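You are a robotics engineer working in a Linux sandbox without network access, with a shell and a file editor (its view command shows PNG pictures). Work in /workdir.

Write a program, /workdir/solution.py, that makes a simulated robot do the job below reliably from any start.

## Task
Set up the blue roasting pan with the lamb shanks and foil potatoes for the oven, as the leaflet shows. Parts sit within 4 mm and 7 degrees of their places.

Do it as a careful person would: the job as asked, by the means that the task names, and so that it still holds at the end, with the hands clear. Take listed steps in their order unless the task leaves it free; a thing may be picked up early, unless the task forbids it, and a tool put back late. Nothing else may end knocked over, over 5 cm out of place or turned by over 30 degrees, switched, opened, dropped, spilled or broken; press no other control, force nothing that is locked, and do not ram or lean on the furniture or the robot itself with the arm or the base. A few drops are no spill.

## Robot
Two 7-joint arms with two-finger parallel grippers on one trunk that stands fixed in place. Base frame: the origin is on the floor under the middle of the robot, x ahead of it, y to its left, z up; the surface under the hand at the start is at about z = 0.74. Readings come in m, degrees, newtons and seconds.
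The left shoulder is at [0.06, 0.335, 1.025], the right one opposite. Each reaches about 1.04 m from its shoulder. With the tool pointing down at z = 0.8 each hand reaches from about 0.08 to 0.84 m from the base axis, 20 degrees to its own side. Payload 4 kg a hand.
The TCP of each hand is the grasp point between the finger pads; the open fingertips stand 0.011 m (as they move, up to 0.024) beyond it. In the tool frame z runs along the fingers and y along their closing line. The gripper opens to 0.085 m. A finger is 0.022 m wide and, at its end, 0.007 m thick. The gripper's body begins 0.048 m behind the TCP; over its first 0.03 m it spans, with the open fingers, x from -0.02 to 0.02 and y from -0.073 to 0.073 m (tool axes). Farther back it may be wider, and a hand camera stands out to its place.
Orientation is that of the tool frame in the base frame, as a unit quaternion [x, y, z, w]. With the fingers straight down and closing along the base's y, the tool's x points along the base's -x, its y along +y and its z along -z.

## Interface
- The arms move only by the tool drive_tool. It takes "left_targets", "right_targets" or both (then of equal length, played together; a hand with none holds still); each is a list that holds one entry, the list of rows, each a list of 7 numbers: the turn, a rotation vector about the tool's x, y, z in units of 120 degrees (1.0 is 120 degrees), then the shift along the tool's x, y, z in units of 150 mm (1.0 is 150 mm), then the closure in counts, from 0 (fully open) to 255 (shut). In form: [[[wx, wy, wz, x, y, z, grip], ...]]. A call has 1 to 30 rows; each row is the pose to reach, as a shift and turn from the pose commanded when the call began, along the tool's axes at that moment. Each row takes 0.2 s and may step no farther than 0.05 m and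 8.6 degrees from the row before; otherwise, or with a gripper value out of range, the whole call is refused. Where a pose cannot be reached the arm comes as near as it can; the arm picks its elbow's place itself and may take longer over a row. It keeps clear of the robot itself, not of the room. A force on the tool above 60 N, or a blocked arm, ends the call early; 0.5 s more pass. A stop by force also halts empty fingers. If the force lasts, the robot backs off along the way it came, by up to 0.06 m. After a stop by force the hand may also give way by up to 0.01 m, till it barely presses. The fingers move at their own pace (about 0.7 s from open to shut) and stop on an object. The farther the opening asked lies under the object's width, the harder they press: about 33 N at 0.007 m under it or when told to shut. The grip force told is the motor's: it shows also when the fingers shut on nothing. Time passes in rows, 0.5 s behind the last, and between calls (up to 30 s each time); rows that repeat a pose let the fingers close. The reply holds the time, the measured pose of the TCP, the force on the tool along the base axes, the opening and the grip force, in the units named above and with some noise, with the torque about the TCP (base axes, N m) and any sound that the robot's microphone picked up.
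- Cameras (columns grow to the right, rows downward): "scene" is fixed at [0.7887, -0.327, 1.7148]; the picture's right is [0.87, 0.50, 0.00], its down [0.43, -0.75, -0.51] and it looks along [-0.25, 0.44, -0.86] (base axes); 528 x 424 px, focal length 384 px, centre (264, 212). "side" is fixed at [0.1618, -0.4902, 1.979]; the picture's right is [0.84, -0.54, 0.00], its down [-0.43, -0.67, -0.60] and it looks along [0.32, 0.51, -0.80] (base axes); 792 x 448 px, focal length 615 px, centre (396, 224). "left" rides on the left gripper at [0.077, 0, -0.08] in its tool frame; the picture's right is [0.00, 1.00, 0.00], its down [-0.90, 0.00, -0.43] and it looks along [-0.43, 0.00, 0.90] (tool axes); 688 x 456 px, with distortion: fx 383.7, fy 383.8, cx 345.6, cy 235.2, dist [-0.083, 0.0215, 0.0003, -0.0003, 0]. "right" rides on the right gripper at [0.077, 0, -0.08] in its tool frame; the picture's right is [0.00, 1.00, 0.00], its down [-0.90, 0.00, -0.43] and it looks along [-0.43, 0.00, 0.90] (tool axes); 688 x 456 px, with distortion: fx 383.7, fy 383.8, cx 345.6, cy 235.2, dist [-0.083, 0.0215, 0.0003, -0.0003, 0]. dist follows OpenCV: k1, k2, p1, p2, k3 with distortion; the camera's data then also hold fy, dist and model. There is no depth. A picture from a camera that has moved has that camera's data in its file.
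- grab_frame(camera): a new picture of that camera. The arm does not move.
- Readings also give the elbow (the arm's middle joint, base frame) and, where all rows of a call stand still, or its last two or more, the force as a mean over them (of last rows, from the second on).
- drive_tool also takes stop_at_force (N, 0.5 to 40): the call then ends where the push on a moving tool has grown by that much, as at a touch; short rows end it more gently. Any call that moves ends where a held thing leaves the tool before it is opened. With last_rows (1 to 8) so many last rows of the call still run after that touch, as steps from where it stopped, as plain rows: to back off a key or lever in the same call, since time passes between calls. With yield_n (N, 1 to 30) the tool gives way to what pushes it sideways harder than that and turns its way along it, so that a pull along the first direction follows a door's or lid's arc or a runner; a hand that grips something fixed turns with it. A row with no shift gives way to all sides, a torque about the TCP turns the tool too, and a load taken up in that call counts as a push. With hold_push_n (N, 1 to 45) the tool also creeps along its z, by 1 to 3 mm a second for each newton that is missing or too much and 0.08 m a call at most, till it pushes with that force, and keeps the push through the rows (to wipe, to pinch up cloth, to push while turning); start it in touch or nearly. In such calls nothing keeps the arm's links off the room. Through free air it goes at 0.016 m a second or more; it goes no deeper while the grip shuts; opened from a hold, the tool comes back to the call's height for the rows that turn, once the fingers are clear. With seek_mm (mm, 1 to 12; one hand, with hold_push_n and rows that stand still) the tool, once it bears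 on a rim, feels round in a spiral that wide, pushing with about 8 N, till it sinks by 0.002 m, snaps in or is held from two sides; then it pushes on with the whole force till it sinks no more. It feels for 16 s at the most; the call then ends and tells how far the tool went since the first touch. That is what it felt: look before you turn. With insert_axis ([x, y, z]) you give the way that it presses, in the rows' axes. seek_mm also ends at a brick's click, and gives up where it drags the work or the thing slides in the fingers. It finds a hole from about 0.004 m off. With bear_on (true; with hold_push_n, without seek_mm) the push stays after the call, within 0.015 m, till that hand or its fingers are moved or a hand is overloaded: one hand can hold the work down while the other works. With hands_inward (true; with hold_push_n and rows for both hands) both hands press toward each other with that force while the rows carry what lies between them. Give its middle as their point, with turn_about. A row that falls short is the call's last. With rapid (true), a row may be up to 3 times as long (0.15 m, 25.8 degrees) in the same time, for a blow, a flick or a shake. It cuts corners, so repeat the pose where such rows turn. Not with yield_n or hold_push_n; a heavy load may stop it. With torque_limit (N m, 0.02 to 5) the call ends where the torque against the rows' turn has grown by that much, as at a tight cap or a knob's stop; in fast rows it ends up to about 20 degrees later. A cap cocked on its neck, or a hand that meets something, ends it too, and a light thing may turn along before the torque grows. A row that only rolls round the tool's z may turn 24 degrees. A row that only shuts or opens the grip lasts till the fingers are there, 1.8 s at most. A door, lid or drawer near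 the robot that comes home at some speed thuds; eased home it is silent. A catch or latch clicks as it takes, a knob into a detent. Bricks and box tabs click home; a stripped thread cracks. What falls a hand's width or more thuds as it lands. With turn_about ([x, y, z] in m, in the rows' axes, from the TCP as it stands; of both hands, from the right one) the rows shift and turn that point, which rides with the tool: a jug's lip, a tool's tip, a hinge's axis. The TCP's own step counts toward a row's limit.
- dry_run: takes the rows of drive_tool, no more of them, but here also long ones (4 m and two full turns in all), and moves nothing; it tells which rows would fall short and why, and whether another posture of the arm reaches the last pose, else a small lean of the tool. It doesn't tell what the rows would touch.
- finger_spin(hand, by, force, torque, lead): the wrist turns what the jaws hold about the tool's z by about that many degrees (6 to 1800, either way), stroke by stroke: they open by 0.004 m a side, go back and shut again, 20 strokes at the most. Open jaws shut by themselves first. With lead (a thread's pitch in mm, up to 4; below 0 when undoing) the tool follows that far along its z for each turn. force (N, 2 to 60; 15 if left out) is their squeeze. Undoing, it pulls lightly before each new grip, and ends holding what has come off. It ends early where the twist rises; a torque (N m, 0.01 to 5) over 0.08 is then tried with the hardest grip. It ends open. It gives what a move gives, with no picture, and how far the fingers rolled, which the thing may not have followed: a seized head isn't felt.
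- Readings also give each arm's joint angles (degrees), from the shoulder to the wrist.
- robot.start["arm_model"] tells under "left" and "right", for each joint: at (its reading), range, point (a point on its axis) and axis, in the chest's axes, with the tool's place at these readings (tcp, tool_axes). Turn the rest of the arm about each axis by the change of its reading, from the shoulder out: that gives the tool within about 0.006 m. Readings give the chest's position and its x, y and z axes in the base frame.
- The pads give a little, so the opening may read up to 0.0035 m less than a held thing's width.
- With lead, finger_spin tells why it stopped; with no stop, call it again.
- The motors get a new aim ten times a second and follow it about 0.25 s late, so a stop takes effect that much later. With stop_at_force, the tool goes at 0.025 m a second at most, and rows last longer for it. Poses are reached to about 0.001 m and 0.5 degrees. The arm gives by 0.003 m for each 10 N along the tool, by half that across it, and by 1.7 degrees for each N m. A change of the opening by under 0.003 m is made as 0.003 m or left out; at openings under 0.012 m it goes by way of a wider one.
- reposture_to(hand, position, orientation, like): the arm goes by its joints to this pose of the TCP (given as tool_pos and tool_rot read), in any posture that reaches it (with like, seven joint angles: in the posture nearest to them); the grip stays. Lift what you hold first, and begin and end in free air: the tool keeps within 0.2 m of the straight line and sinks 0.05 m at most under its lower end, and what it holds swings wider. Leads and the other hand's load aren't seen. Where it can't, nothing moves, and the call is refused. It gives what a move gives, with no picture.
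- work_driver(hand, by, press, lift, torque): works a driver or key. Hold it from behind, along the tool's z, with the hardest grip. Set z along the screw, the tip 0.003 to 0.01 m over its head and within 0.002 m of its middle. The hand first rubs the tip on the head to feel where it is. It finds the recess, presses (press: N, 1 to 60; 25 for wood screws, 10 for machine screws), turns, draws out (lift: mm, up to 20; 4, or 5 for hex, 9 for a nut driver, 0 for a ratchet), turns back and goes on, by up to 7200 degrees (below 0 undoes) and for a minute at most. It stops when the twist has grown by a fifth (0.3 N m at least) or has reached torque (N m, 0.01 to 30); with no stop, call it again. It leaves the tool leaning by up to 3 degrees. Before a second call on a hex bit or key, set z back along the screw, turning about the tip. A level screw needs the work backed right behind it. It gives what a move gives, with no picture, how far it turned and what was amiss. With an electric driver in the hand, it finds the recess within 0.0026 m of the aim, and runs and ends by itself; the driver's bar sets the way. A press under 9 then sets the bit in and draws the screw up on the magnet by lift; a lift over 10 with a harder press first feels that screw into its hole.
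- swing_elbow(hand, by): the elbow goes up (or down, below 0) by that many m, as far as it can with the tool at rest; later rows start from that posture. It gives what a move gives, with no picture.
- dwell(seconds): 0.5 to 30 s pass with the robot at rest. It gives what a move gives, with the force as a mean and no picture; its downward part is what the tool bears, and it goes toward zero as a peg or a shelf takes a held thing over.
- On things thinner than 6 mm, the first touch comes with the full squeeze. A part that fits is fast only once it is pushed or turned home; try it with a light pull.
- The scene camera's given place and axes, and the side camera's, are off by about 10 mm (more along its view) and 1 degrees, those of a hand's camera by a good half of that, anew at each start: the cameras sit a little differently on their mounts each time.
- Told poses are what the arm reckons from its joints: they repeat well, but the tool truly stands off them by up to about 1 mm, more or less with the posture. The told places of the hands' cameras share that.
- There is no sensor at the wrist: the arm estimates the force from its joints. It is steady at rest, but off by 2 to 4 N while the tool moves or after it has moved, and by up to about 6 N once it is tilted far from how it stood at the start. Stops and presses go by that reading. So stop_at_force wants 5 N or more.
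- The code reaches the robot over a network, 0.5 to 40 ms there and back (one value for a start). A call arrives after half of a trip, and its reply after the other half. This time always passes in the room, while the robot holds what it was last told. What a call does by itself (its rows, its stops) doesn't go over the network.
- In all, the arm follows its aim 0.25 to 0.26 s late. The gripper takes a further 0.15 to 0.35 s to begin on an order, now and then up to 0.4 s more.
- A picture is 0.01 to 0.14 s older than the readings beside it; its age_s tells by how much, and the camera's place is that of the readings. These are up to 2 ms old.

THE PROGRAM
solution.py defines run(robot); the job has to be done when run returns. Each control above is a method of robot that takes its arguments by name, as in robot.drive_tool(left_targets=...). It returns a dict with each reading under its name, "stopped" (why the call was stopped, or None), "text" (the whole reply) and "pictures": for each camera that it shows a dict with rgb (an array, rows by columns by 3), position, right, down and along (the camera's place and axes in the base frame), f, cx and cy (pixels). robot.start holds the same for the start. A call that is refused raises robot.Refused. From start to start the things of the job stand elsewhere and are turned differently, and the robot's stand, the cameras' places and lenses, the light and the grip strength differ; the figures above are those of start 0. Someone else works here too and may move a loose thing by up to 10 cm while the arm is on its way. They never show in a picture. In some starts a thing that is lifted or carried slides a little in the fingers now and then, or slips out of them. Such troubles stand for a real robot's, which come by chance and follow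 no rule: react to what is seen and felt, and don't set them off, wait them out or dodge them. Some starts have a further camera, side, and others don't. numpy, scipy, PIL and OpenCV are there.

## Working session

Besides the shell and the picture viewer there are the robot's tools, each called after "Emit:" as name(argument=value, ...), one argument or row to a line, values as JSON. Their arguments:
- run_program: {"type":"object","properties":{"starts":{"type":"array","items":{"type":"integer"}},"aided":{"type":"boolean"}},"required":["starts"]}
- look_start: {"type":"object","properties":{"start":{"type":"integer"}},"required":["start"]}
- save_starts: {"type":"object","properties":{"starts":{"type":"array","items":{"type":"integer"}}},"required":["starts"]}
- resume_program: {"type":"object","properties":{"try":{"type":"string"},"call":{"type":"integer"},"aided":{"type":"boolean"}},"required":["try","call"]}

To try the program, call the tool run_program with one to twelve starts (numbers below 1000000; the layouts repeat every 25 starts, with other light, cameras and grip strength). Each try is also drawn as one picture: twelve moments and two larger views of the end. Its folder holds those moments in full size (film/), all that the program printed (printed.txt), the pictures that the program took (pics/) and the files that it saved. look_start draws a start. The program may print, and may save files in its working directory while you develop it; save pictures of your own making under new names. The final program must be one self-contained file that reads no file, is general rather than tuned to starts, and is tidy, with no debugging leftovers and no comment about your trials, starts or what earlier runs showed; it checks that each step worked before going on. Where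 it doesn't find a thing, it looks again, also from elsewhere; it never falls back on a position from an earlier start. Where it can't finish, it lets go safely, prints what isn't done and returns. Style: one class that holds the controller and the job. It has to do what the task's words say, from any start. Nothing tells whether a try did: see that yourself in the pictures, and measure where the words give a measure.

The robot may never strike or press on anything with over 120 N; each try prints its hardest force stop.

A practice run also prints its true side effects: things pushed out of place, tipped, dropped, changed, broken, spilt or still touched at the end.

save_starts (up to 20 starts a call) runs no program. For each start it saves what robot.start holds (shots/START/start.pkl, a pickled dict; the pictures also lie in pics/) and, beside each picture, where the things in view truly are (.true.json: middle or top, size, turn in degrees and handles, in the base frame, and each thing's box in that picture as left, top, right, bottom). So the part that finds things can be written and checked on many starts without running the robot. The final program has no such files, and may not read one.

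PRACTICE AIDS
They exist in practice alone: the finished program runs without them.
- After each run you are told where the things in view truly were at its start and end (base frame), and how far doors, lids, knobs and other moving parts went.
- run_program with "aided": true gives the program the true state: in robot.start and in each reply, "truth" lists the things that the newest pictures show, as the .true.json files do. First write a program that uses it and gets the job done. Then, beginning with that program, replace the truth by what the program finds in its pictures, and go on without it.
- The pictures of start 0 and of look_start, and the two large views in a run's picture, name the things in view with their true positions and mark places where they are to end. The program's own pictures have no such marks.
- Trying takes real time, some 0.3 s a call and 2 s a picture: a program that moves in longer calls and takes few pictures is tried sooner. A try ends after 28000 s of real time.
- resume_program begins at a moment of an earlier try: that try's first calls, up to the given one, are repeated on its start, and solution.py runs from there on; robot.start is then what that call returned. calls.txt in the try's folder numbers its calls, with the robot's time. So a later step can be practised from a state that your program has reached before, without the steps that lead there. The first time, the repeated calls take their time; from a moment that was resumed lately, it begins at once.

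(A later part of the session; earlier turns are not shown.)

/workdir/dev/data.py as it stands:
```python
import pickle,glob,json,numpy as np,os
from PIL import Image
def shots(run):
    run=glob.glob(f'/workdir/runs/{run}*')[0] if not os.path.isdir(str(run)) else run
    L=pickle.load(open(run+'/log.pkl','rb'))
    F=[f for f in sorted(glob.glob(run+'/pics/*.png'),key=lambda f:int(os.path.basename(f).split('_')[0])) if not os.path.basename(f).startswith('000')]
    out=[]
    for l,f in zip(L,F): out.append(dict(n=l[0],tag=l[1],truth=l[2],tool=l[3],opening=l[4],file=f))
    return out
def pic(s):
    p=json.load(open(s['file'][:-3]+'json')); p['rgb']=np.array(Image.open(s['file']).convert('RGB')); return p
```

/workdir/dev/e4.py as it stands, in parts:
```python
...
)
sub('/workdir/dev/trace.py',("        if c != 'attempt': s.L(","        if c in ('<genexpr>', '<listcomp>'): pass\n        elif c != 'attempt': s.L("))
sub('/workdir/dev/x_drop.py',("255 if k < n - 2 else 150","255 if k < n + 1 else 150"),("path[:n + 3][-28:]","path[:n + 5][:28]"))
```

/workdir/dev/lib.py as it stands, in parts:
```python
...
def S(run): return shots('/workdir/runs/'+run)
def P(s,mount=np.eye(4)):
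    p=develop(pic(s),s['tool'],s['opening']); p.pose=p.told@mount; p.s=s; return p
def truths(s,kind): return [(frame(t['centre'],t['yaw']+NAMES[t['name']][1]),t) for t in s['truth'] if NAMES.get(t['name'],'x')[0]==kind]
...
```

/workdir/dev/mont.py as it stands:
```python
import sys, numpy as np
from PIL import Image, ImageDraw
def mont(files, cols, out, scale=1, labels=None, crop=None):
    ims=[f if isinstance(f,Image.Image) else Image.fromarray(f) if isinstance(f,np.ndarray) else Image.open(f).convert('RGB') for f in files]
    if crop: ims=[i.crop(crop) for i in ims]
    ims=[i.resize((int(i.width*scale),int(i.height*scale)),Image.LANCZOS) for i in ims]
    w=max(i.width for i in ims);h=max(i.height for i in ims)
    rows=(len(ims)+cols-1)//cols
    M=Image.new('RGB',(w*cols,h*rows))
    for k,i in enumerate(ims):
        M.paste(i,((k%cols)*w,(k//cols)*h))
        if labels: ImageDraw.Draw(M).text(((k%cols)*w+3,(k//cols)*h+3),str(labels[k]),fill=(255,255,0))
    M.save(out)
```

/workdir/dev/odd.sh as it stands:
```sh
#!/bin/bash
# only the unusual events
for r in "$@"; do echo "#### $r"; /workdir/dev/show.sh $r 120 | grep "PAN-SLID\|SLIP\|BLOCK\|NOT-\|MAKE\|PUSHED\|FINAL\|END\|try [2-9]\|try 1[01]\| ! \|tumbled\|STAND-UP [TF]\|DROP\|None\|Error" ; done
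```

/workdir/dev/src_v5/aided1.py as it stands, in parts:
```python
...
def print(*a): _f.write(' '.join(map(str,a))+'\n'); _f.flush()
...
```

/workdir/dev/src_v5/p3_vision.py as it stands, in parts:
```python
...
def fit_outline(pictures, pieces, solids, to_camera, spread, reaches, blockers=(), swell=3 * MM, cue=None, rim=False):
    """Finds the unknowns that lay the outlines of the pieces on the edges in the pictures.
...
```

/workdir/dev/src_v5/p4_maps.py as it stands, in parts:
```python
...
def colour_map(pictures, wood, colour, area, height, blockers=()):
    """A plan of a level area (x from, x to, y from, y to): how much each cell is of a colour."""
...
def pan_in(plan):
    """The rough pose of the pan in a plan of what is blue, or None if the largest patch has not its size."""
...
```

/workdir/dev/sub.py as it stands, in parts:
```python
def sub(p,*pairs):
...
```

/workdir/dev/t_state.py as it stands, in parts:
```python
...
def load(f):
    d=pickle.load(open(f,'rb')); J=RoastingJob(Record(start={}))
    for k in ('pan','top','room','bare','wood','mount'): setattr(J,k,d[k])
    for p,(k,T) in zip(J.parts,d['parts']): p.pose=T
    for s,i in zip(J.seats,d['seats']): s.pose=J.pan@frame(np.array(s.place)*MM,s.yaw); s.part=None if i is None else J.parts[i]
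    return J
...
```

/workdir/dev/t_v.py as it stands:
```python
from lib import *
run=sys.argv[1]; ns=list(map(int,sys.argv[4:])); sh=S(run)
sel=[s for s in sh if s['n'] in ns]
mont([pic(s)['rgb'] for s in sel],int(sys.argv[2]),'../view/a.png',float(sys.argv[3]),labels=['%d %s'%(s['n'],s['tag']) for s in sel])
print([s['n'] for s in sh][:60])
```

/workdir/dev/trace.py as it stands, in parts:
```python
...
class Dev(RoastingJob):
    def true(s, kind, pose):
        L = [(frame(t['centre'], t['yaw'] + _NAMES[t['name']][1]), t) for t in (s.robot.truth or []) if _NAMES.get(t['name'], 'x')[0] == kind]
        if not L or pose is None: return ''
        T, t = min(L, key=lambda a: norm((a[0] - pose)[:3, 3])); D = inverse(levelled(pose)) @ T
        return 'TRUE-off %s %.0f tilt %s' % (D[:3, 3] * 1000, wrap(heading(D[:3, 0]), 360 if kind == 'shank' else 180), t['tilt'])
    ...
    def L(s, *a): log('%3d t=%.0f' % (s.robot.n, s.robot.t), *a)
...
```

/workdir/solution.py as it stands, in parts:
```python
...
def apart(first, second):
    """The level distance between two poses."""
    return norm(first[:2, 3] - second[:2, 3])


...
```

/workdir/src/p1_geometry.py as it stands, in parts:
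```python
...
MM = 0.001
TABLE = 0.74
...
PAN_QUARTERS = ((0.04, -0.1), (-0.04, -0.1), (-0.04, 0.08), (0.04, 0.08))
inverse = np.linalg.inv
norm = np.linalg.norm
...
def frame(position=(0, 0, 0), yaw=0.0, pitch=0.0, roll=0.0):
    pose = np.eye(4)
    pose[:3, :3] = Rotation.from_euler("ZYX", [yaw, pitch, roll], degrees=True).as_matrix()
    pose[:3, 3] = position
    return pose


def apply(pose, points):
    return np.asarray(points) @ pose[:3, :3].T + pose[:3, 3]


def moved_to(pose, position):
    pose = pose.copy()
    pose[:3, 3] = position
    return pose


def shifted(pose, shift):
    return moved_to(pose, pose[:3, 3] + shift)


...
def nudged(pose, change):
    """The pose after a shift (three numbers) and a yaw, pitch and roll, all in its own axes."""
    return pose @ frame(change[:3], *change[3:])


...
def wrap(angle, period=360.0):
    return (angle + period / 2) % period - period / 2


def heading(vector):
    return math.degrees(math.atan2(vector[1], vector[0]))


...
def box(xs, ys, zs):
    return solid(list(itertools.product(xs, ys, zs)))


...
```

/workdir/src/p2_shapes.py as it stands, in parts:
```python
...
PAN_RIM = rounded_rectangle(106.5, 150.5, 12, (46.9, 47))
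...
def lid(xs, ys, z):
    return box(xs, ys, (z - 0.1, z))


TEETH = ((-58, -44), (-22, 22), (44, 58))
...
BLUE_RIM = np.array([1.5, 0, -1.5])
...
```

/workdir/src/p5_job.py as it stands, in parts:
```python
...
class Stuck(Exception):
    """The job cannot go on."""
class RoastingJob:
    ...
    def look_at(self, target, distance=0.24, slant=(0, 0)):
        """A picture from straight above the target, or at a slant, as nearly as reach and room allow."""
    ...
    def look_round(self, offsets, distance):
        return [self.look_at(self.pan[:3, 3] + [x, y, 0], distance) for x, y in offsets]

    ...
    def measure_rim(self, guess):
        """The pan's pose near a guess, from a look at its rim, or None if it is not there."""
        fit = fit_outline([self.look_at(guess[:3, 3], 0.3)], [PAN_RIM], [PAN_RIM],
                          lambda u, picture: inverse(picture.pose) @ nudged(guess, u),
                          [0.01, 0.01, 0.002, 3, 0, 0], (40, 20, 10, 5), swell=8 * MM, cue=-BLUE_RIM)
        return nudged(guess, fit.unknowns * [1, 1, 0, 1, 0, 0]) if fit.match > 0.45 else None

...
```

```bash
cd /workdir/dev; timeout 100 python3 t_v.py 035_start514 2 1.0 240 260 299 21; cat lib.py; cat t_state.py; cat trace.py | cut -c1-250
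```

```text
[5, 8, 11, 15, 18, 21, 24, 27, 30, 33, 36, 39, 42, 45, 56, 59, 62, 65, 68, 71, 74, 77, 89, 92, 95, 106, 109, 112, 115, 118, 121, 124, 136, 139, 142, 155, 158, 161, 164, 175, 178, 181, 184, 187, 190, 202, 205, 208, 219, 222, 225, 228, 240, 243, 246, 249, 260, 263, 266, 269]
import sys,glob,pickle,time
sys.path.insert(0,'/workdir/dev')
for _f in sorted(glob.glob('/workdir/src/p[1-4]_*.py')): exec(compile(open(_f).read(),_f,'exec'))
from data import shots,pic
from mont import mont
np.set_printoptions(precision=2,suppress=True,linewidth=200)
RUNS=['007_start4']+['008_start%d'%i for i in (1,2,3,7,10,13,14,15,21,22)]
NAMES={'pan divider':('divider',90),'bone rest':('rest',0),'potato rack':('rack',90),'lamb shank':('shank',0),'foil-wrapped potato':('potato',0),'blue roasting pan':('pan',90)}
def S(run): return shots('/workdir/runs/'+run)
def P(s,mount=np.eye(4)):
    p=develop(pic(s),s['tool'],s['opening']); p.pose=p.told@mount; p.s=s; return p
def truths(s,kind): return [(frame(t['centre'],t['yaw']+NAMES[t['name']][1]),t) for t in s['truth'] if NAMES.get(t['name'],'x')[0]==kind]
def overlay(p,T,pieces,solids=(),im=None,col=(0,255,0),sp=0.003,k=2):
    if im is None: im=cv2.resize(np.clip(pic(p.s)['rgb']*1.2,0,255).astype(np.uint8),None,fx=k,fy=k,interpolation=cv2.INTER_CUBIC)
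    V=inverse(p.pose)@T
    for pc in pieces:
        pts,_=outline(pc,V,sp); pts=pts[~hidden(pts,inverse(V)[:3,3],solids)]
        for u in pixels(p,apply(V,pts)):
            if abs(u).max()<5000: cv2.circle(im,tuple(int(round(v)) for v in (u*k+(k-1)/2)),1,col,-1)
    return im
from lib import *
exec(open('/workdir/src/p5_job.py').read())
from t_plan import desc
def load(f):
    d=pickle.load(open(f,'rb')); J=RoastingJob(Record(start={}))
    for k in ('pan','top','room','bare','wood','mount'): setattr(J,k,d[k])
    for p,(k,T) in zip(J.parts,d['parts']): p.pose=T
    for s,i in zip(J.seats,d['seats']): s.pose=J.pan@frame(np.array(s.place)*MM,s.yaw); s.part=None if i is None else J.parts[i]
    return J
if __name__=='__main__':
    for f in sorted(glob.glob('/workdir/runs/014_*/state_survey.pkl')):
        J=load(f); t=time.time()
        print(f[14:25],[(p.kind[:3],[tuple(((s-J.pan)[:2,3]*1000).round().astype(int).tolist()) for s in J.bare_spots(p)][:1]) for p in J.parts if p.kind!='potato' or p is J.parts[3]],round(time.time()-t,1))


# ======================= DEV ONLY =======================
import pickle as _pk, time as _time
np.set_printoptions(precision=1, suppress=True, linewidth=200)
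_f = open('dev.txt', 'w')
_NAMES={'pan divider':('divider',90),'bone rest':('rest',0),'potato rack':('rack',90),'lamb shank':('shank',0),'foil-wrapped potato':('potato',0),'blue roasting pan':('pan',90)}
def log(*a): _f.write(' '.join(map(str, a)) + '\n'); _f.flush()
class Spy:
    def __init__(s, robot): s.r = robot; s.start = robot.start; s.Refused = robot.Refused; s.n = 0; s.truth = robot.start.get('truth'); s.t = 0; s.hook = None; s.pics = []
    def __getattr__(s, name):
        def call(**k):
            o = getattr(s.r, name)(**k); s.n += 1; s.truth = o.get('truth', s.truth); s.t = o.get('time_s', s.t)
            if s.hook: s.hook(name)
            for l in o['text'].split('\n'):
                if not l.startswith(('time_s','left_','right_','chest','left joints','right joints','taken','stops so')) and l.strip(): log('      !', s.n, l[:190])
            return o
        return call
class Dev(RoastingJob):
    def true(s, kind, pose):
        L = [(frame(t['centre'], t['yaw'] + _NAMES[t['name']][1]), t) for t in (s.robot.truth or []) if _NAMES.get(t['name'], 'x')[0] == kind]
        if not L or pose is None: return ''
        T, t = min(L, key=lambda a: norm((a[0] - pose)[:3, 3])); D = inverse(levelled(pose)) @ T
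        return 'TRUE-off %s %.0f tilt %s' % (D[:3, 3] * 1000, wrap(heading(D[:3, 0]), 360 if kind == 'shank' else 180), t['tilt'])
    def at(s, pose):
        return 'None' if pose is None else '%s %.1f%s' % ((pose - s.pan)[:3, 3] * 1000, heading(pose[:3, 0]), ' T%.0f' % tilt(pose) if 2 < tilt(pose) < 120 else '')
    def name(s, part): return '%s%d' % (part.kind, [p is part for p in s.parts].index(True))
    def L(s, *a): log('%3d t=%.0f' % (s.robot.n, s.robot.t), *a)
    def snap(s):
        p = super().snap(); s.robot.pics.append((s.robot.n, sys._getframe(1).f_code.co_name + '/' + sys._getframe(2).f_code.co_name, s.robot.truth, s.tool(), s.reply['left_opening']))
        _pk.dump(s.robot.pics, open('log.pkl', 'wb')); return p
    def calibrate(s):
        super().calibrate(); s.L('pan', s.pan[:2, 3] * 1000, round(heading(s.pan[:3, 0]), 2), s.true('pan', s.pan), 'mount', s.mount[:3, 3] * 1000); _pk.dump((s.mount, s.pan, s.wood), open('cal.pkl', 'wb'))
    def measure_rim(s, guess):
        r = super().measure_rim(guess); s.L('    rim', None if r is None else (r - guess)[:2, 3] * 1000, '' if r is None else '%.2f' % wrap(heading(r[:3, 0]) - heading(guess[:3, 0])), s.true('pan', r)); return r
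    def track_pan(s):
        old = s.pan; super().track_pan()
        if s.pan is not old: s.L('PAN-SLID', (s.pan - old)[:2, 3] * 1000, '%.2f' % wrap(heading(s.pan[:3, 0]) - heading(old[:3, 0])), s.true('pan', s.pan))
    def survey(s):
        super().survey(); s.dump('survey'); s.L('top', round(s.top.front - s.pan[0, 3], 3), round(s.top.left - s.pan[1, 3], 3), [(p.kind, s.at(p.pose)) for p in s.parts])
    def measure(s, part, guess, pictures, tumbled=False, level=False):
        r = super().measure(part, guess, pictures, tumbled, level); c = sys._getframe(1).f_code.co_name
        if c in ('<genexpr>', '<listcomp>', 'measure_tumbled'): pass
        elif c != 'attempt': s.L('   ', c, s.name(part), len(pictures), s.at(r[0]), 'm%.2f' % r[1], s.true(part.kind, r[0]))
        else: s._m.append((r[1], r[0]))
        return r
    def recognise(s, part, pictures, area, certainty, *a):
        s._m = []; r = super().recognise(part, pictures, area, certainty, *a)
        m = [x for x, p in s._m if p is r]; o = [x for x, p in s._m if r is None or apart(p, r) > 0.008]
        s.L('    see', s.name(part), len(pictures), certainty, s.at(r), 'm%.2f other %.2f' % (max(m + [0]), max(o + [0])), s.true(part.kind, r)); return r
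    def take(s, part, plan):
        z = plan.grip.pose[:3, 2]
        s.L('take', s.name(part), 'c%.0f d%.0f x%d w%.0f o%.0f r%.0f (%d,%d)' % (plan.cost, plan.grip.drop * 1000, plan.grip.point[0], plan.grip.width * 1000, plan.opening * 1000, plan.release * 1000, round(math.degrees(math.asin(z[0]))), round(math.
        r = super().take(part, plan); s.L('  took' if r else '  NOT-TAKEN', s.reply['left_opening'], s.true(part.kind, s.tool() @ inverse(plan.hold))); return r
    def carry(s, part, plan, place):
        r = super().carry(part, plan, place); s.L('  carried' if r else '  SLIPPED', s.reply['left_opening'], s.at(s.tool()), s.true(part.kind, s.tool() @ inverse(plan.hold))); return r
    def lower(s, part, plan, place, drop=0):
        r = super().lower(part, plan, place, drop); s.L('  lowered' if r else '  BLOCKED', (s.tool() - place)[:3, 3] * 1000, s.reply['left_force'], s.reply['left_opening'], s.true(part.kind, place @ inverse(plan.hold))); return r
    def book(s, part):
        super().book(part); seat = s.seat_of(part)
        if seat: s.L('SEATED', s.name(part), seat.place, (inverse(seat.pose) @ part.pose)[:3, 3] * 1000, s.true(part.kind, seat.pose))
    def measure_tumbled(s, part, *a):
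        r = super().measure_tumbled(part, *a); s.L('  tumbled', s.name(part), s.at(r), s.true(part.kind, r)); return r
    def stand_up(s, part):
        s.L('STAND-UP?', s.name(part), s.at(part.pose)); r = super().stand_up(part); s.L('STAND-UP', r, s.at(part.pose), s.true(part.kind, part.pose)); return r
    def let_go(s, part, plan, opening):
        super().let_go(part, plan, opening); s.L('  released', s.reply['left_opening'], s.true(part.kind, plan.place @ inverse(plan.hold)))
    def watch(s, name):
        for t in s.robot.truth or []:
            if t['name'] not in _NAMES or s.pan is None: continue
            for seat in s.seats:
                if seat.kind == _NAMES[t['name']][0] and norm(seat.pose[:2, 3] - t['centre'][:2]) < 0.012 and seat.part:
                    c = np.array(t['centre']); old = getattr(seat, 'c', c); seat.c = c
                    if norm(c - old) > 0.0012: s.L('      PUSHED', seat.kind, seat.place, (c - old) * 1000, name, sys._getframe(3).f_code.co_name, sys._getframe(4).f_code.co_name, sys._getframe(5).f_code.co_name)
    def dump(s, tag):
        _pk.dump(dict(pan=s.pan, top=s.top, room=s.room, bare=s.bare, wood=s.wood, mount=s.mount, parts=[(p.kind, p.pose) for p in s.parts], seats=[None if t.part is None else [p is t.part for p in s.parts].index(True) for t in s.seats]), open('state
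    def final(s):
        out = []
        pan = [t for t in s.robot.start.get('truth', []) + (s.robot.truth or []) if t['name'] == 'blue roasting pan']
        for seat in s.seats:
            if pan and hasattr(seat, 'c'): out.append('%s(%.0f,%.0f)' % (seat.kind[:3], *((seat.c[:2] - pan[-1]['centre'][:2]) * 1000 - seat.place[:2])))
        log('FINAL', *out)
    def make_way(s, part, seat): s.L('MAKE-WAY', s.name(part)); s.dump(s.robot.n); return super().make_way(part, seat)
    def work_on(s, seat):
        s.rounds = getattr(s, 'rounds', 0) + 1
        if s.rounds > 60 or _time.process_time() > 400: raise Stuck('watchdog')
        s.L('== seat', seat.kind, seat.place, 'try', seat.tries + 1, 'cpu %.0f' % _time.process_time()); super().work_on(seat)
import sys
def run(robot):
    job = Dev(Spy(robot)); job.robot.hook = job.watch; job.run(); job.final(); log('END t', job.robot.t, 'calls', job.robot.n, 'pics', len(job.robot.pics), 'open', len(job.open_seats()), 'tries', [s.tries for s in job.seats])
```

View /workdir/view/a.png

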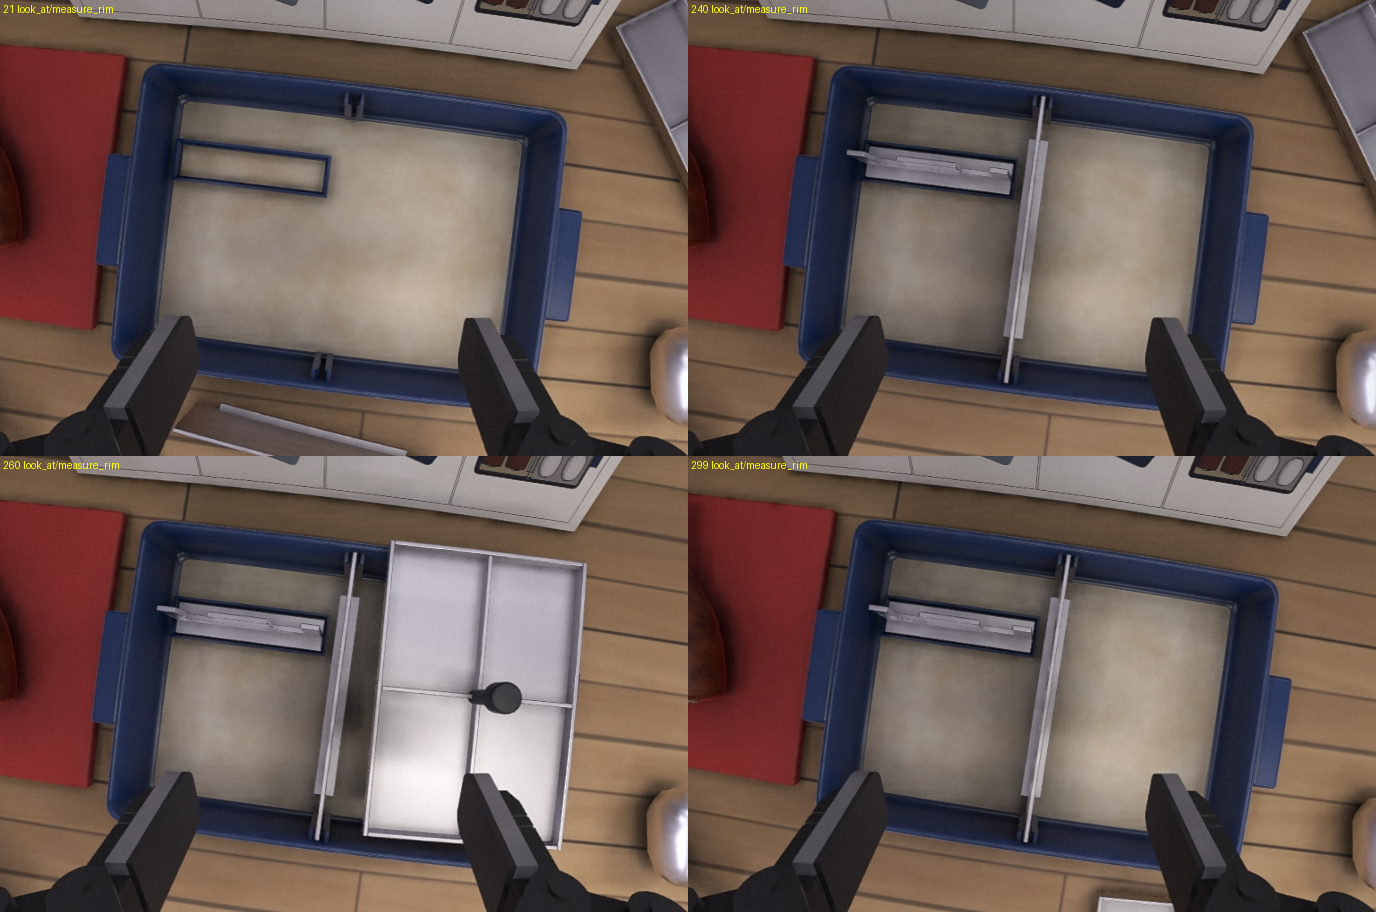

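```bash
cd /workdir/dev; cat > t_rim.py <<'E'
from lib import *
import os
def fit(p,guess,pieces,solids,reaches=(40,20,10,5),spread=(0.01, 0.01, 0.002, 3, 0, 0)):
    f=fit_outline([p],pieces,solids,lambda u,picture: inverse(picture.pose)@nudged(guess,u),list(spread),reaches,swell=8*MM,cue=-BLUE_RIM)
    return nudged(guess,f.unknowns*[1,1,0,1,0,0]),f.match
H=[lid((-40,40),(150*s,170*s),46) for s in (-1,1)]
for run,calls in (('035_start514',(240,260,299,324)),):
    mount,pan,wood=pickle.load(open('/workdir/runs/%s/cal.pkl'%run,'rb'))
    for s in S(run):
        if s['n'] in calls:
            p=P(s,mount); print(s['n'])
            for name,pieces in (('rim',[PAN_RIM]),('rim+h',[PAN_RIM]+H)):
                out=[]
                for dy in (-30,-16,-8,0,8,16,30):
                    T,m=fit(p,shifted(pan,[0,dy*MM,0]),pieces,pieces)
                    out.append('%d:%.1f(%.2f)'%(dy,(T-pan)[1,3]*1000,m))
                print('  ',name,*out)
E
timeout 200 python3 t_rim.py; sed -n 1,60p ../src/p1_geometry.py
```

```text
240
   rim -30:-16.7(0.60) -16:0.2(0.76) -8:0.2(0.76) 0:0.2(0.76) 8:0.2(0.76) 16:16.8(0.64) 30:16.9(0.64)
   rim+h -30:-16.7(0.42) -16:0.2(0.63) -8:0.2(0.63) 0:0.2(0.63) 8:0.2(0.63) 16:0.2(0.63) 30:16.9(0.45)
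260
   rim -30:-17.1(0.46) -16:-17.0(0.46) -8:-15.5(0.45) 0:16.1(0.52) 8:16.2(0.52) 16:16.2(0.52) 30:16.3(0.52)
   rim+h -30:-15.5(0.30) -16:-0.5(0.44) -8:-0.5(0.44) 0:-0.5(0.44) 8:-0.5(0.44) 16:-0.4(0.44) 30:16.3(0.36)
299
   rim -30:-16.9(0.60) -16:-0.1(0.76) -8:-0.1(0.76) 0:-0.1(0.76) 8:-0.1(0.76) 16:16.9(0.69) 30:16.9(0.69)
   rim+h -30:-16.9(0.42) -16:-0.2(0.63) -8:-0.2(0.63) 0:-0.2(0.63) 8:-0.2(0.63) 16:-0.2(0.63) 30:17.0(0.48)
324
   rim -30:-16.8(0.59) -16:-0.1(0.76) -8:-0.1(0.76) 0:-0.1(0.76) 8:-0.1(0.76) 16:17.2(0.69) 30:17.2(0.69)
   rim+h -30:-29.6(0.40) -16:-0.2(0.63) -8:-0.2(0.63) 0:-0.2(0.63) 8:-0.2(0.63) 16:-0.2(0.63) 30:17.2(0.48)
"""Sets up the roasting pan as the leaflet shows: divider, bone rest, rack, two shanks, four potatoes.

The left arm does the work and measures with its hand camera, which it first calibrates on the pan.
Every thing is modelled as a few convex solids. These serve to fit its outline in the pictures, to
tell what it hides, and to keep the hand clear of it. Lengths are in metres and angles in degrees;
the shapes are written in millimetres.
"""
import functools
import itertools
import math
from types import SimpleNamespace as Record

import cv2
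import numpy as np
from scipy.spatial import ConvexHull
from scipy.spatial.transform import Rotation

MM = 0.001
TABLE = 0.74
PAN_FLOOR = 5 * MM
RACK_FLOOR = 4 * MM
BOARD = 10 * MM
WALL_GAP = 13 * MM
SHOULDER = np.array([0.06, 0.335, 1.025])
WRIST = 0.3095
REACH = (0.3, 0.722)
TWIST = 140
OPEN = 0.0855
HOVER = 0.055
CARRY = 0.08
HOP = 15 * MM
BRUSH = 1.0 * MM
CELL = 2 * MM
LIKELY = 0.72
SNUG = 2.2 * MM
FAIR = 3.0 * MM
SLID = 0.8 * MM
UP = np.array([0.0, 0.0, 1.0])
DOWN = np.diag([1.0, -1.0, -1.0, 1.0])
LENS = np.array([0.077, 0.0, -0.08])
GAZE = np.array([-0.43, 0.0, 0.903])
FIRST_LOOKS = ((0.58, 0.36), (0.62, 0.42), (0.62, 0.2), (0.5, 0.45), (0.5, 0.05))
SURVEY = ((-0.02, 0.24), (-0.26, 0.24), (-0.24, -0.03), (-0.28, -0.28), (-0.1, -0.38), (0.12, -0.3))
WIDER_SURVEY = ((0.12, -0.45), (-0.2, -0.5), (-0.33, -0.1), (-0.33, 0.3), (0.08, 0.28), (0.05, 0))
PITCHES = (0, -10, 10, -20, 20, -30, 30)
PAN_QUARTERS = ((0.04, -0.1), (-0.04, -0.1), (-0.04, 0.08), (0.04, 0.08))

inverse = np.linalg.inv
norm = np.linalg.norm


# ---------------------------------------------------------------- geometry

def frame(position=(0, 0, 0), yaw=0.0, pitch=0.0, roll=0.0):
    pose = np.eye(4)
    pose[:3, :3] = Rotation.from_euler("ZYX", [yaw, pitch, roll], degrees=True).as_matrix()
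    pose[:3, 3] = position
    return pose
```

```bash
cd /workdir/dev; cat > t_rim2.py <<'E'
from lib import *
import os
def fit(p,guess,pieces,solids,reaches=(40,20,10,5),spread=(0.01, 0.01, 0.002, 3, 0, 0)):
    f=fit_outline([p],pieces,solids,lambda u,picture: inverse(picture.pose)@nudged(guess,u),list(spread),reaches,swell=8*MM,cue=-BLUE_RIM)
    return nudged(guess,f.unknowns*[1,1,0,1,0,0]),f.match
H=[PAN_RIM]+[lid((-40,40),(150*s,170*s),46) for s in (-1,1)]
t0=time.time();n=0
for d in sorted(glob.glob('/workdir/runs/03[1-5]_*')):
    run=os.path.basename(d)
    if not os.path.exists(d+'/cal.pkl'): continue
    mount,pan,wood=pickle.load(open(d+'/cal.pkl','rb'))
    ms=[];es=[];wr=[]
    for s in S(run):
        if 'measure_rim' in s['tag']:
            T=truths(s,'pan')
            if not T: continue
            g=moved_to(pan,[*T[0][0][:2,3],pan[2,3]])
            p=P(s,mount); R,m=fit(p,g,H,H); ms.append(m); es.append((R-g)[:2,3]*1000); n+=1
            if len(ms)%4==1: wr.append(max(fit(p,shifted(g,[0,dy,0]),H,H)[1] for dy in (-0.045,0.045)))
    if ms: es=np.array(es); print(run,len(ms),'match min %.2f med %.2f'%(min(ms),np.median(ms)),'wrong max %.2f'%max(wr),'dev',np.abs(es-es[0]).max(axis=0))
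print((time.time()-t0)/n)
E
timeout 550 python3 t_rim2.py
```

```text
031_start119 14 match min 0.62 med 0.62 wrong max 0.43 dev [0.51 0.67]
031_start213 11 match min 0.61 med 0.62 wrong max 0.43 dev [1.78 0.97]
031_start316 12 match min 0.62 med 0.62 wrong max 0.45 dev [0.35 0.41]
031_start323 13 match min 0.62 med 0.62 wrong max 0.47 dev [0.27 0.33]
031_start409 14 match min 0.64 med 0.64 wrong max 0.46 dev [0.28 0.96]
031_start416 6 match min 0.60 med 0.61 wrong max 0.44 dev [0.45 0.57]
031_start422 14 match min 0.63 med 0.64 wrong max 0.49 dev [0.76 0.53]
031_start424 13 match min 0.59 med 0.60 wrong max 0.45 dev [1.55 1.34]
033_start416 15 match min 0.60 med 0.61 wrong max 0.45 dev [0.29 0.3 ]
033_start500 11 match min 0.60 med 0.60 wrong max 0.45 dev [0.18 0.41]
033_start501 12 match min 0.58 med 0.59 wrong max 0.44 dev [0.25 0.47]
033_start502 17 match min 0.59 med 0.60 wrong max 0.45 dev [0.52 1.08]
033_start503 16 match min 0.60 med 0.61 wrong max 0.47 dev [0.27 0.35]
033_start509 16 match min 0.66 med 0.66 wrong max 0.47 dev [0.18 0.43]
033_start516 19 match min 0.60 med 0.61 wrong max 0.44 dev [0.53 0.47]
033_start609 6 match min 0.59 med 0.64 wrong max 0.42 dev [0.28 0.49]
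034_start504 21 match min 0.62 med 0.62 wrong max 0.47 dev [0.42 0.26]
034_start505 16 match min 0.62 med 0.62 wrong max 0.40 dev [0.48 0.45]
034_start506 25 match min 0.61 med 0.61 wrong max 0.47 dev [0.59 0.72]
034_start507 21 match min 0.61 med 0.62 wrong max 0.48 dev [0.47 0.39]
034_start508 31 match min 0.62 med 0.63 wrong max 0.45 dev [0.52 0.33]
034_start510 6 match min 0.61 med 0.61 wrong max 0.42 dev [0.37 0.31]
035_start505 5 match min 0.62 med 0.63 wrong max 0.40 dev [0.39 0.24]
035_start510 9 match min 0.60 med 0.62 wrong max 0.42 dev [0.18 0.22]
035_start511 4 match min 0.58 med 0.58 wrong max 0.38 dev [0.25 0.12]
035_start512 5 match min 0.61 med 0.61 wrong max 0.47 dev [0.21 0.38]
035_start513 14 match min 0.43 med 0.62 wrong max 0.48 dev [0.88 1.5 ]
035_start514 28 match min 0.44 med 0.63 wrong max 0.49 dev [0.32 0.46]
035_start515 10 match min 0.60 med 0.62 wrong max 0.42 dev [0.33 0.38]
035_start517 11 match min 0.59 med 0.61 wrong max 0.44 dev [0.36 0.2 ]
0.1820932302130274
```

```bash
cd /workdir/dev; cp -r ../src src_v6; cat sub.py; cat > e1.py <<'E'
from sub import sub
sub('p5',
(("        self.rim = self.measure_rim(self.pan)","    def set_pan"),
'''        self.rim, match = self.measure_rim(self.pan)
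        return match > CLEAR_RIM

'''),
(("    def measure_rim(self, guess):","        if norm(apply(rim, PAN_RIM.corners)"),
'''    def measure_rim(self, guess):
        """The pan's pose near a guess and how well it fits, from a look at its rim.

        A handle's edge may pass for the rim's, so the fit is begun from either side as well.
        """
        picture, finds = self.look_at(guess[:3, 3], 0.3), []
        for seed in (guess @ frame([0, y * MM, 0]) for y in (0, -17, 17)):
            fit = fit_outline([picture], PAN_TOP, PAN_TOP, lambda u, _: inverse(picture.pose) @ nudged(seed, u),
                              [0.01, 0.01, 0.002, 3, 0, 0], (40, 20, 10, 5), swell=8 * MM, cue=-BLUE_RIM)
            finds.append((nudged(seed, fit.unknowns * [1, 1, 0, 1, 0, 0]), fit.match))
        return max(finds, key=lambda find: find[1])

    def track_pan(self):
        """Checks where the pan stands. If it has slid, its seats and all that lies in it have gone along."""
        rim, match = self.measure_rim(self.rim)
        if match < CLEAR_RIM:
            pictures = self.look_round(PAN_QUARTERS, 0.4)
            rough = pan_in(colour_map(pictures, self.wood, "blue", self.top.area, TABLE + 0.045))
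            if rough is not None:
                rough = min(rough, rough @ frame(yaw=180), key=lambda pose: norm(pose - self.pan))
                rim, match = max((rim, match), self.measure_rim(rough), key=lambda find: find[1])
        if match < CLEAR_RIM / 2:
            raise Stuck("the pan is not to be seen")
'''))
sub('p1',("SLID = 0.8 * MM\n","SLID = 0.8 * MM\nCLEAR_RIM = 0.52\n"))
sub('p2',('''PAN_HANDLES = [box((-40, 40), (150 * s, 170 * s), (38, 46)) for s in (-1, 1)]


def lid(xs, ys, z):
    return box(xs, ys, (z - 0.1, z))


TEETH''','''PAN_HANDLES = [box((-40, 40), (150 * s, 170 * s), (38, 46)) for s in (-1, 1)]
PAN_TOP = [PAN_RIM] + [lid((-40, 40), (150 * s, 170 * s), 46) for s in (-1, 1)]
TEETH'''),
('''PAN_LINING = rounded''','''def lid(xs, ys, z):
    return box(xs, ys, (z - 0.1, z))


PAN_LINING = rounded'''))
E
python3 e1.py; python3 - <<'E'
s=open('/workdir/dev/trace.py').read()
a=s.index("    def measure_rim"); b=s.index("    def track_pan")
s=s[:a]+"""    def measure_rim(s, guess):
        r, m = super().measure_rim(guess); s.L('    rim', (r - guess)[:2, 3] * 1000, '%.2f m%.2f' % (wrap(heading(r[:3, 0]) - heading(guess[:3, 0])), m), s.true('pan', r)); return r, m
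"""+s[b:]
open('/workdir/dev/trace.py','w').write(s)
E
sed -n 138,260p ../src/p2_shapes.py; grep -n "def measure_rim" -B12 -A32 ../src/p5_job.py
```

```text
def sub(p,*pairs):
    p='/workdir/src/'+[f for f in __import__('os').listdir('/workdir/src') if f.startswith(p)][0] if '/' not in p else p
    s=open(p).read()
    for a,b in pairs:
        if isinstance(a,tuple):
            i=s.index(a[0]); j=s.index(a[1],i); s=s[:i]+b+s[j:]
        else:
            assert a in s,a
            s=s.replace(a,b)
    open(p,'w').write(s)
REST_FOOT = (12, -21, -16)
# The divider is only just shorter than the pan is wide. Its near end dips in first and is drawn against the
# wall, and then the far end follows: shifts of the near bottom corner from its place (mm), and tilts.
END_FIRST = [frame(np.array([x - 101, 0, z - 22]) * MM, pitch=pitch) @ frame([0.101, 0, 0.022])
             for x, z, pitch in ((2.5, 54, -4), (2.5, 41, -4), (-1.6, 41, -4), (-1.6, 40, 0), (0, 36, 0))]
SHANK_ROLLS = (0, 10, -10, 20, -20, 25, -25, 30)
PINCH_ROLLS = (0, 5, -5, 10, -10, 15, -15, 20, -20)
KNOB_GRIPS = grips((0, 0, 20), 17.6, 12, (40, 26), turns=range(-90, 90, 15), pitches=range(0, -46, -5))
FAR_KNOB_GRIPS = grips((0, 0, 20), 17.6, 12, (40, 26), turns=range(-90, 90, 15), pitches=range(-40, -71, -5))


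def oval(half_x, half_y, count):
    return np.array([towards(angle)[:2] for angle in np.arange(count) * 360 / count]) * [half_x * MM, half_y * MM]


RIM_STENCIL = Record(twofold=True, zones=[(0.7, oval(20, 8, 12)), (-1, oval(37, 23, 24)), (0.7, oval(44, 29, 24))])
PAN_FRAME = at_height(ring_of(14.5, 60.5) + [46 * MM, 76 * MM], 4 * MM)
BLUE_RIM = np.array([1.5, 0, -1.5])
DARK_RIM = np.array([-0.6, -0.6, -0.6])

# How a part may lie when it has tumbled on to something: how much higher (mm), its pitch and its roll.
PERCHED = ((12, 0, 0), (40, 0, 0))
PITCHED = ((24, 15, 0), (24, -15, 0))
ROLLED = ((24, 0, 23), (24, 0, -23))

# edges: the solids whose outlines show; height: of the middle; level: of the stencil; spread, tumbled: how far
# the pose may be off (mm, degrees) if it lies flat and if not; match: the least agreement of a true outline;
# fitted: whether its seat holds it in place; side: how it lies if it can fall over; grips: ways to carry it;
# pinches: ways to slide it home within the pan; hops: ways to move it a little where it cannot be carried off;
# entry: poses, taken from its seat, through which it goes into the pan.
KINDS = {
    "rack": Record(
        solids=[box((-97, 97), (-67, 67), (-28, -18))] + KNOB, edges=[lid((-97, 97), (-67, 67), -16), KNOB[0]],
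        height=28 * MM, colour="grey", level=12 * MM, stencil=bar_stencil(95, 65, 6),
        spread=(5, 5, 2, 4, 0, 0), tumbled=(8, 8, 14, 4, 10, 10), match=0.74, fitted=True, side=None,
        perches=PERCHED + PITCHED + ROLLED,
        grips=KNOB_GRIPS, pinches=KNOB_GRIPS, hops=FAR_KNOB_GRIPS, entry=()),
    "shank": Record(
        solids=[MEAT] + BONE, edges=[MEAT] + BONE, height=29 * MM, colour="meat", level=33 * MM,
        stencil=round_stencil([(-75, 20), (-32, 24), (0, 17), (24, 7)], 12, False),
        spread=(5, 5, 5, 5, 2, 0), tumbled=(8, 8, 12, 6, 12, 0), match=0.48, fitted=False, side=None,
        perches=PERCHED + PITCHED,
        grips=grips((-24, 0, 0), 56, 4, (74, 60), SHANK_ROLLS, (0, 180))
        + grips((-14, 0, 0), 55, 3.5, (72, 58), SHANK_ROLLS, (0, 180), cost=10)
        + grips((-24, 0, 0), 56, 4, (74, 60), (0,), (0, 180), cost=70, drop=15)
        + grips((-14, 0, 0), 55, 3.5, (72, 58), (0, 10, -10), (0, 180), cost=90, drop=15)
        + grips((-4, 0, 0), 52, 1, (56,), SHANK_ROLLS, (0, 180), cost=120),
        pinches=[grip for x, width in ((-4, 52), (4, 46), (12, 41))
                 for grip in grips((x, 0, 0), width, 1, (width + 12, width + 5), PINCH_ROLLS, (0, 180), cost=x + 4)],
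        hops=grips((44.5, 0, 0), 17.5, 7, (34, 26), (0, 20, -20, 30, -30, 40, -40, 50, -50), (0, 180)), entry=()),
    "potato": Record(
        solids=[POTATO], edges=[POTATO], height=24 * MM, colour="grey", level=30 * MM,
        stencil=round_stencil([(-31, 5), (-22, 14), (0, 18), (22, 14), (31, 5)], 11, True),
        spread=(4, 4, 3, 5, 0, 0), tumbled=(5, 5, 10, 8, 10, 0), match=0.45, fitted=False, side=None,
        perches=PERCHED,
        grips=grips((0, 0, 0), 51, 6, (68, 54), (0, 10, -10, 20, -20, 21.5, -21.5))
        + grips((0, 0, 0), 51, 3.5, (60, 54), PINCH_ROLLS, cost=80)
        + grips((0, 0, 0), 79, 3, (85,), (0, 5, -5, 10, -10), (90,), cost=140),
        pinches=grips((0, 0, 0), 51, 3.5, (60, 54), PINCH_ROLLS)
        + grips((0, 0, 0), 51, 0, (60, 54), PINCH_ROLLS, cost=40)
        + grips((0, 0, 0), 79, 2, (85,), (0, 5, -5), (90,), cost=80),
        hops=(), entry=()),
    "rest": Record(
        solids=REST, edges=[lid((-58, 58), (-12.1, 12.1), -15)] + [lid(xs, (-1.3, 1.3), 21) for xs in TEETH],
        height=21 * MM, colour="grey", level=5 * MM, stencil=bar_stencil(58, 12, 4),
        spread=(5, 5, 2, 5, 0, 0), tumbled=(6, 6, 12, 5, 12, 14), match=0.62, fitted=True, perches=PERCHED + PITCHED,
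        side=on_its_side(105.8, 7.2, REST, 58, REST_FOOT),
        grips=grips((0, 0, 0), 3.5, -1, (20, 13)) + foot_grips(REST_FOOT, (0, -30, 30)),
        pinches=(), hops=(), entry=()),
    "divider": Record(
        solids=DIVIDER, edges=[lid((-101, 101), (-1.2, 1.2), 22), lid((-80, 80), (-8, 8), -20)],
        height=22 * MM, colour="grey", level=2 * MM, stencil=bar_stencil(80, 8, 7),
        spread=(5, 5, 2, 4, 0, 0), tumbled=(6, 6, 14, 4, 10, 14), match=0.68, fitted=True, perches=PERCHED + PITCHED,
        side=on_its_side(99, 4.75, DIVIDER, 101, DIVIDER_FOOT),
        grips=[grip for x in (0, -35, 35) for grip in grips((x, 0, 0), 2.8, 6, (20, 13), cost=abs(x))]
        + foot_grips(DIVIDER_FOOT, (0, -35, 35)), pinches=(), hops=(), entry=END_FIRST),
}

# The leaflet's steps in their order: a kind, its place over the middle of the pan's floor (mm), its yaw.
SEATS = [("divider", (0, 0, 22), 0), ("rest", (46, 76, 21), 90), ("rack", (0, -77, 28), 0),
         ("shank", (0, 109, 29), 0), ("shank", (0, 43, 29), 0),
         ("potato", (48, -110, 28), 0), ("potato", (-48, -110, 28), 0),
         ("potato", (48, -44, 28), 0), ("potato", (-48, -44, 28), 0)]


def solids_of(parts):
    return [piece for part in parts for piece in placed(part.pose, KINDS[part.kind].solids)]


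def posture_of(kind, pose):
    """Upright or on its side, whichever is nearer."""
    return kind.side if kind.side and tilt(pose) > 50 else kind


def resting_roll(kind, pose):
    return 0 if posture_of(kind, pose) is kind else math.copysign(kind.side.roll, pose[2, 1])


def resting(kind, pose, floor):
    """The pose in which a thing comes to lie on a level floor at this height."""
    height = floor + posture_of(kind, pose).height
    return frame([*pose[:2, 3], height], heading(pose[:3, 0]), 0, resting_roll(kind, pose))


def askew(kind, pose):
    """How far a thing is from lying flat."""
    return between(pose[2, :3], resting(kind, pose, 0)[2, :3])


def roll_of(pose):
    return math.degrees(math.atan2(pose[2, 1], pose[2, 2]))


def steadied(kind, pose):
    """The pose set flat, unless it is clearly askew. A thin part that only leans is righted as the fingers close."""
    if kind.side and abs(roll_of(pose)) < 26:
        pose = pose @ frame([0, 0, 10 * MM], roll=-roll_of(pose)) @ frame([0, 0, -10 * MM])
    return pose if askew(kind, pose) > 4 else moved_to(resting(kind, pose, 0), pose[:3, 3])
171-
172-        self.set_pan(max(pan, pan @ frame(yaw=180), key=shows_frame))
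173-        self.overview = pictures[-5:]
174-        self.rim, match = self.measure_rim(self.pan)
175-        return match > CLEAR_RIM
176-
177-    def set_pan(self, pose):
178-        self.pan = pose
179-        self.room = self.fixtures + placed(pose, PAN_WALLS + PAN_HANDLES)
180-        for seat in self.seats:
181-            seat.pose = pose @ frame(np.array(seat.place) * MM, seat.yaw)
182-
183:    def measure_rim(self, guess):
184-        """The pan's pose near a guess and how well it fits, from a look at its rim.
185-
186-        A handle's edge may pass for the rim's, so the fit is begun from either side as well.
187-        """
188-        picture, finds = self.look_at(guess[:3, 3], 0.3), []
189-        for seed in (guess @ frame([0, y * MM, 0]) for y in (0, -17, 17)):
190-            fit = fit_outline([picture], PAN_TOP, PAN_TOP, lambda u, _: inverse(picture.pose) @ nudged(seed, u),
191-                              [0.01, 0.01, 0.002, 3, 0, 0], (40, 20, 10, 5), swell=8 * MM, cue=-BLUE_RIM)
192-            finds.append((nudged(seed, fit.unknowns * [1, 1, 0, 1, 0, 0]), fit.match))
193-        return max(finds, key=lambda find: find[1])
194-
195-    def track_pan(self):
196-        """Checks where the pan stands. If it has slid, its seats and all that lies in it have gone along."""
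197-        rim, match = self.measure_rim(self.rim)
198-        if match < CLEAR_RIM:
199-            pictures = self.look_round(PAN_QUARTERS, 0.4)
200-            rough = pan_in(colour_map(pictures, self.wood, "blue", self.top.area, TABLE + 0.045))
201-            if rough is not None:
202-                rough = min(rough, rough @ frame(yaw=180), key=lambda pose: norm(pose - self.pan))
203-                rim, match = max((rim, match), self.measure_rim(rough), key=lambda find: find[1])
204-        if match < CLEAR_RIM / 2:
205-            raise Stuck("the pan is not to be seen")
206-        if norm(apply(rim, PAN_RIM.corners) - apply(self.rim, PAN_RIM.corners), axis=1).max() > SLID:
207-            slide, self.rim = rim @ inverse(self.rim), rim
208-            for part in self.others():
209-                if self.in_pan(part.pose):
210-                    part.pose = slide @ part.pose
211-            self.set_pan(slide @ self.pan)
212-
213-    def measure_room(self):
214-        """Finds where the top ends: at its front edge, at the wall on the left, and at the leaflet behind the pan."""
215-        x, y = self.pan[:2, 3]
```

```bash
cd /workdir/dev; cat > e1.py <<'E'
from sub import sub
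sub('p5',("        return match > CLEAR_RIM\n","        return match > CLEAR_RIM / 2 and apart(self.rim, self.pan) < 6 * MM\n"))
sub('p2',('''# fitted: whether its seat holds it in place; side: how it lies if it can fall over; grips: ways to carry it;
# pinches: ways to slide it home within the pan; hops: ways to move it a little where it cannot be carried off;
# entry: poses, taken from its seat, through which it goes into the pan.
''','''# fitted: whether its seat holds it in place; side: how it lies if it can fall over; perches: how it may lie on
# other things; grips: ways to carry it; pinches: ways to slide it home within the pan; hops: ways to move it a
# little where it cannot be carried off; entry: poses, taken from its seat, through which it goes into the pan.
'''))
E
python3 e1.py; cd ..; cat build.sh; ./build.sh dev; python3 -c "import ast;ast.parse(open('solution.py').read())"; cat dev/o2.sh
```

```text
#!/bin/bash
# build.sh            -> final program;  build.sh dev [extra.py] -> with tracing
cd /workdir; cat src/p[1-5]_*.py > solution.py
if [ "$1" = dev ]; then cat dev/trace.py $2 >> solution.py; fi
python3 -c "import ast;ast.parse(open('solution.py').read())" && wc -l solution.py
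1660 solution.py
#!/bin/bash
cd /workdir; dev/odd.sh $(cd runs; ls -d $1_*) | grep -v "held thing left\|== seat\|first touch" | sed 's/SLIPPED.*/SLIP/; s/ drive_tool.*//' | cut -c1-125 | awk '/^####/{printf "\n%s",$2; next} /^FINAL|^END/{printf "\n   %s",$0; next} {printf " |%s",$0}'; echo
```

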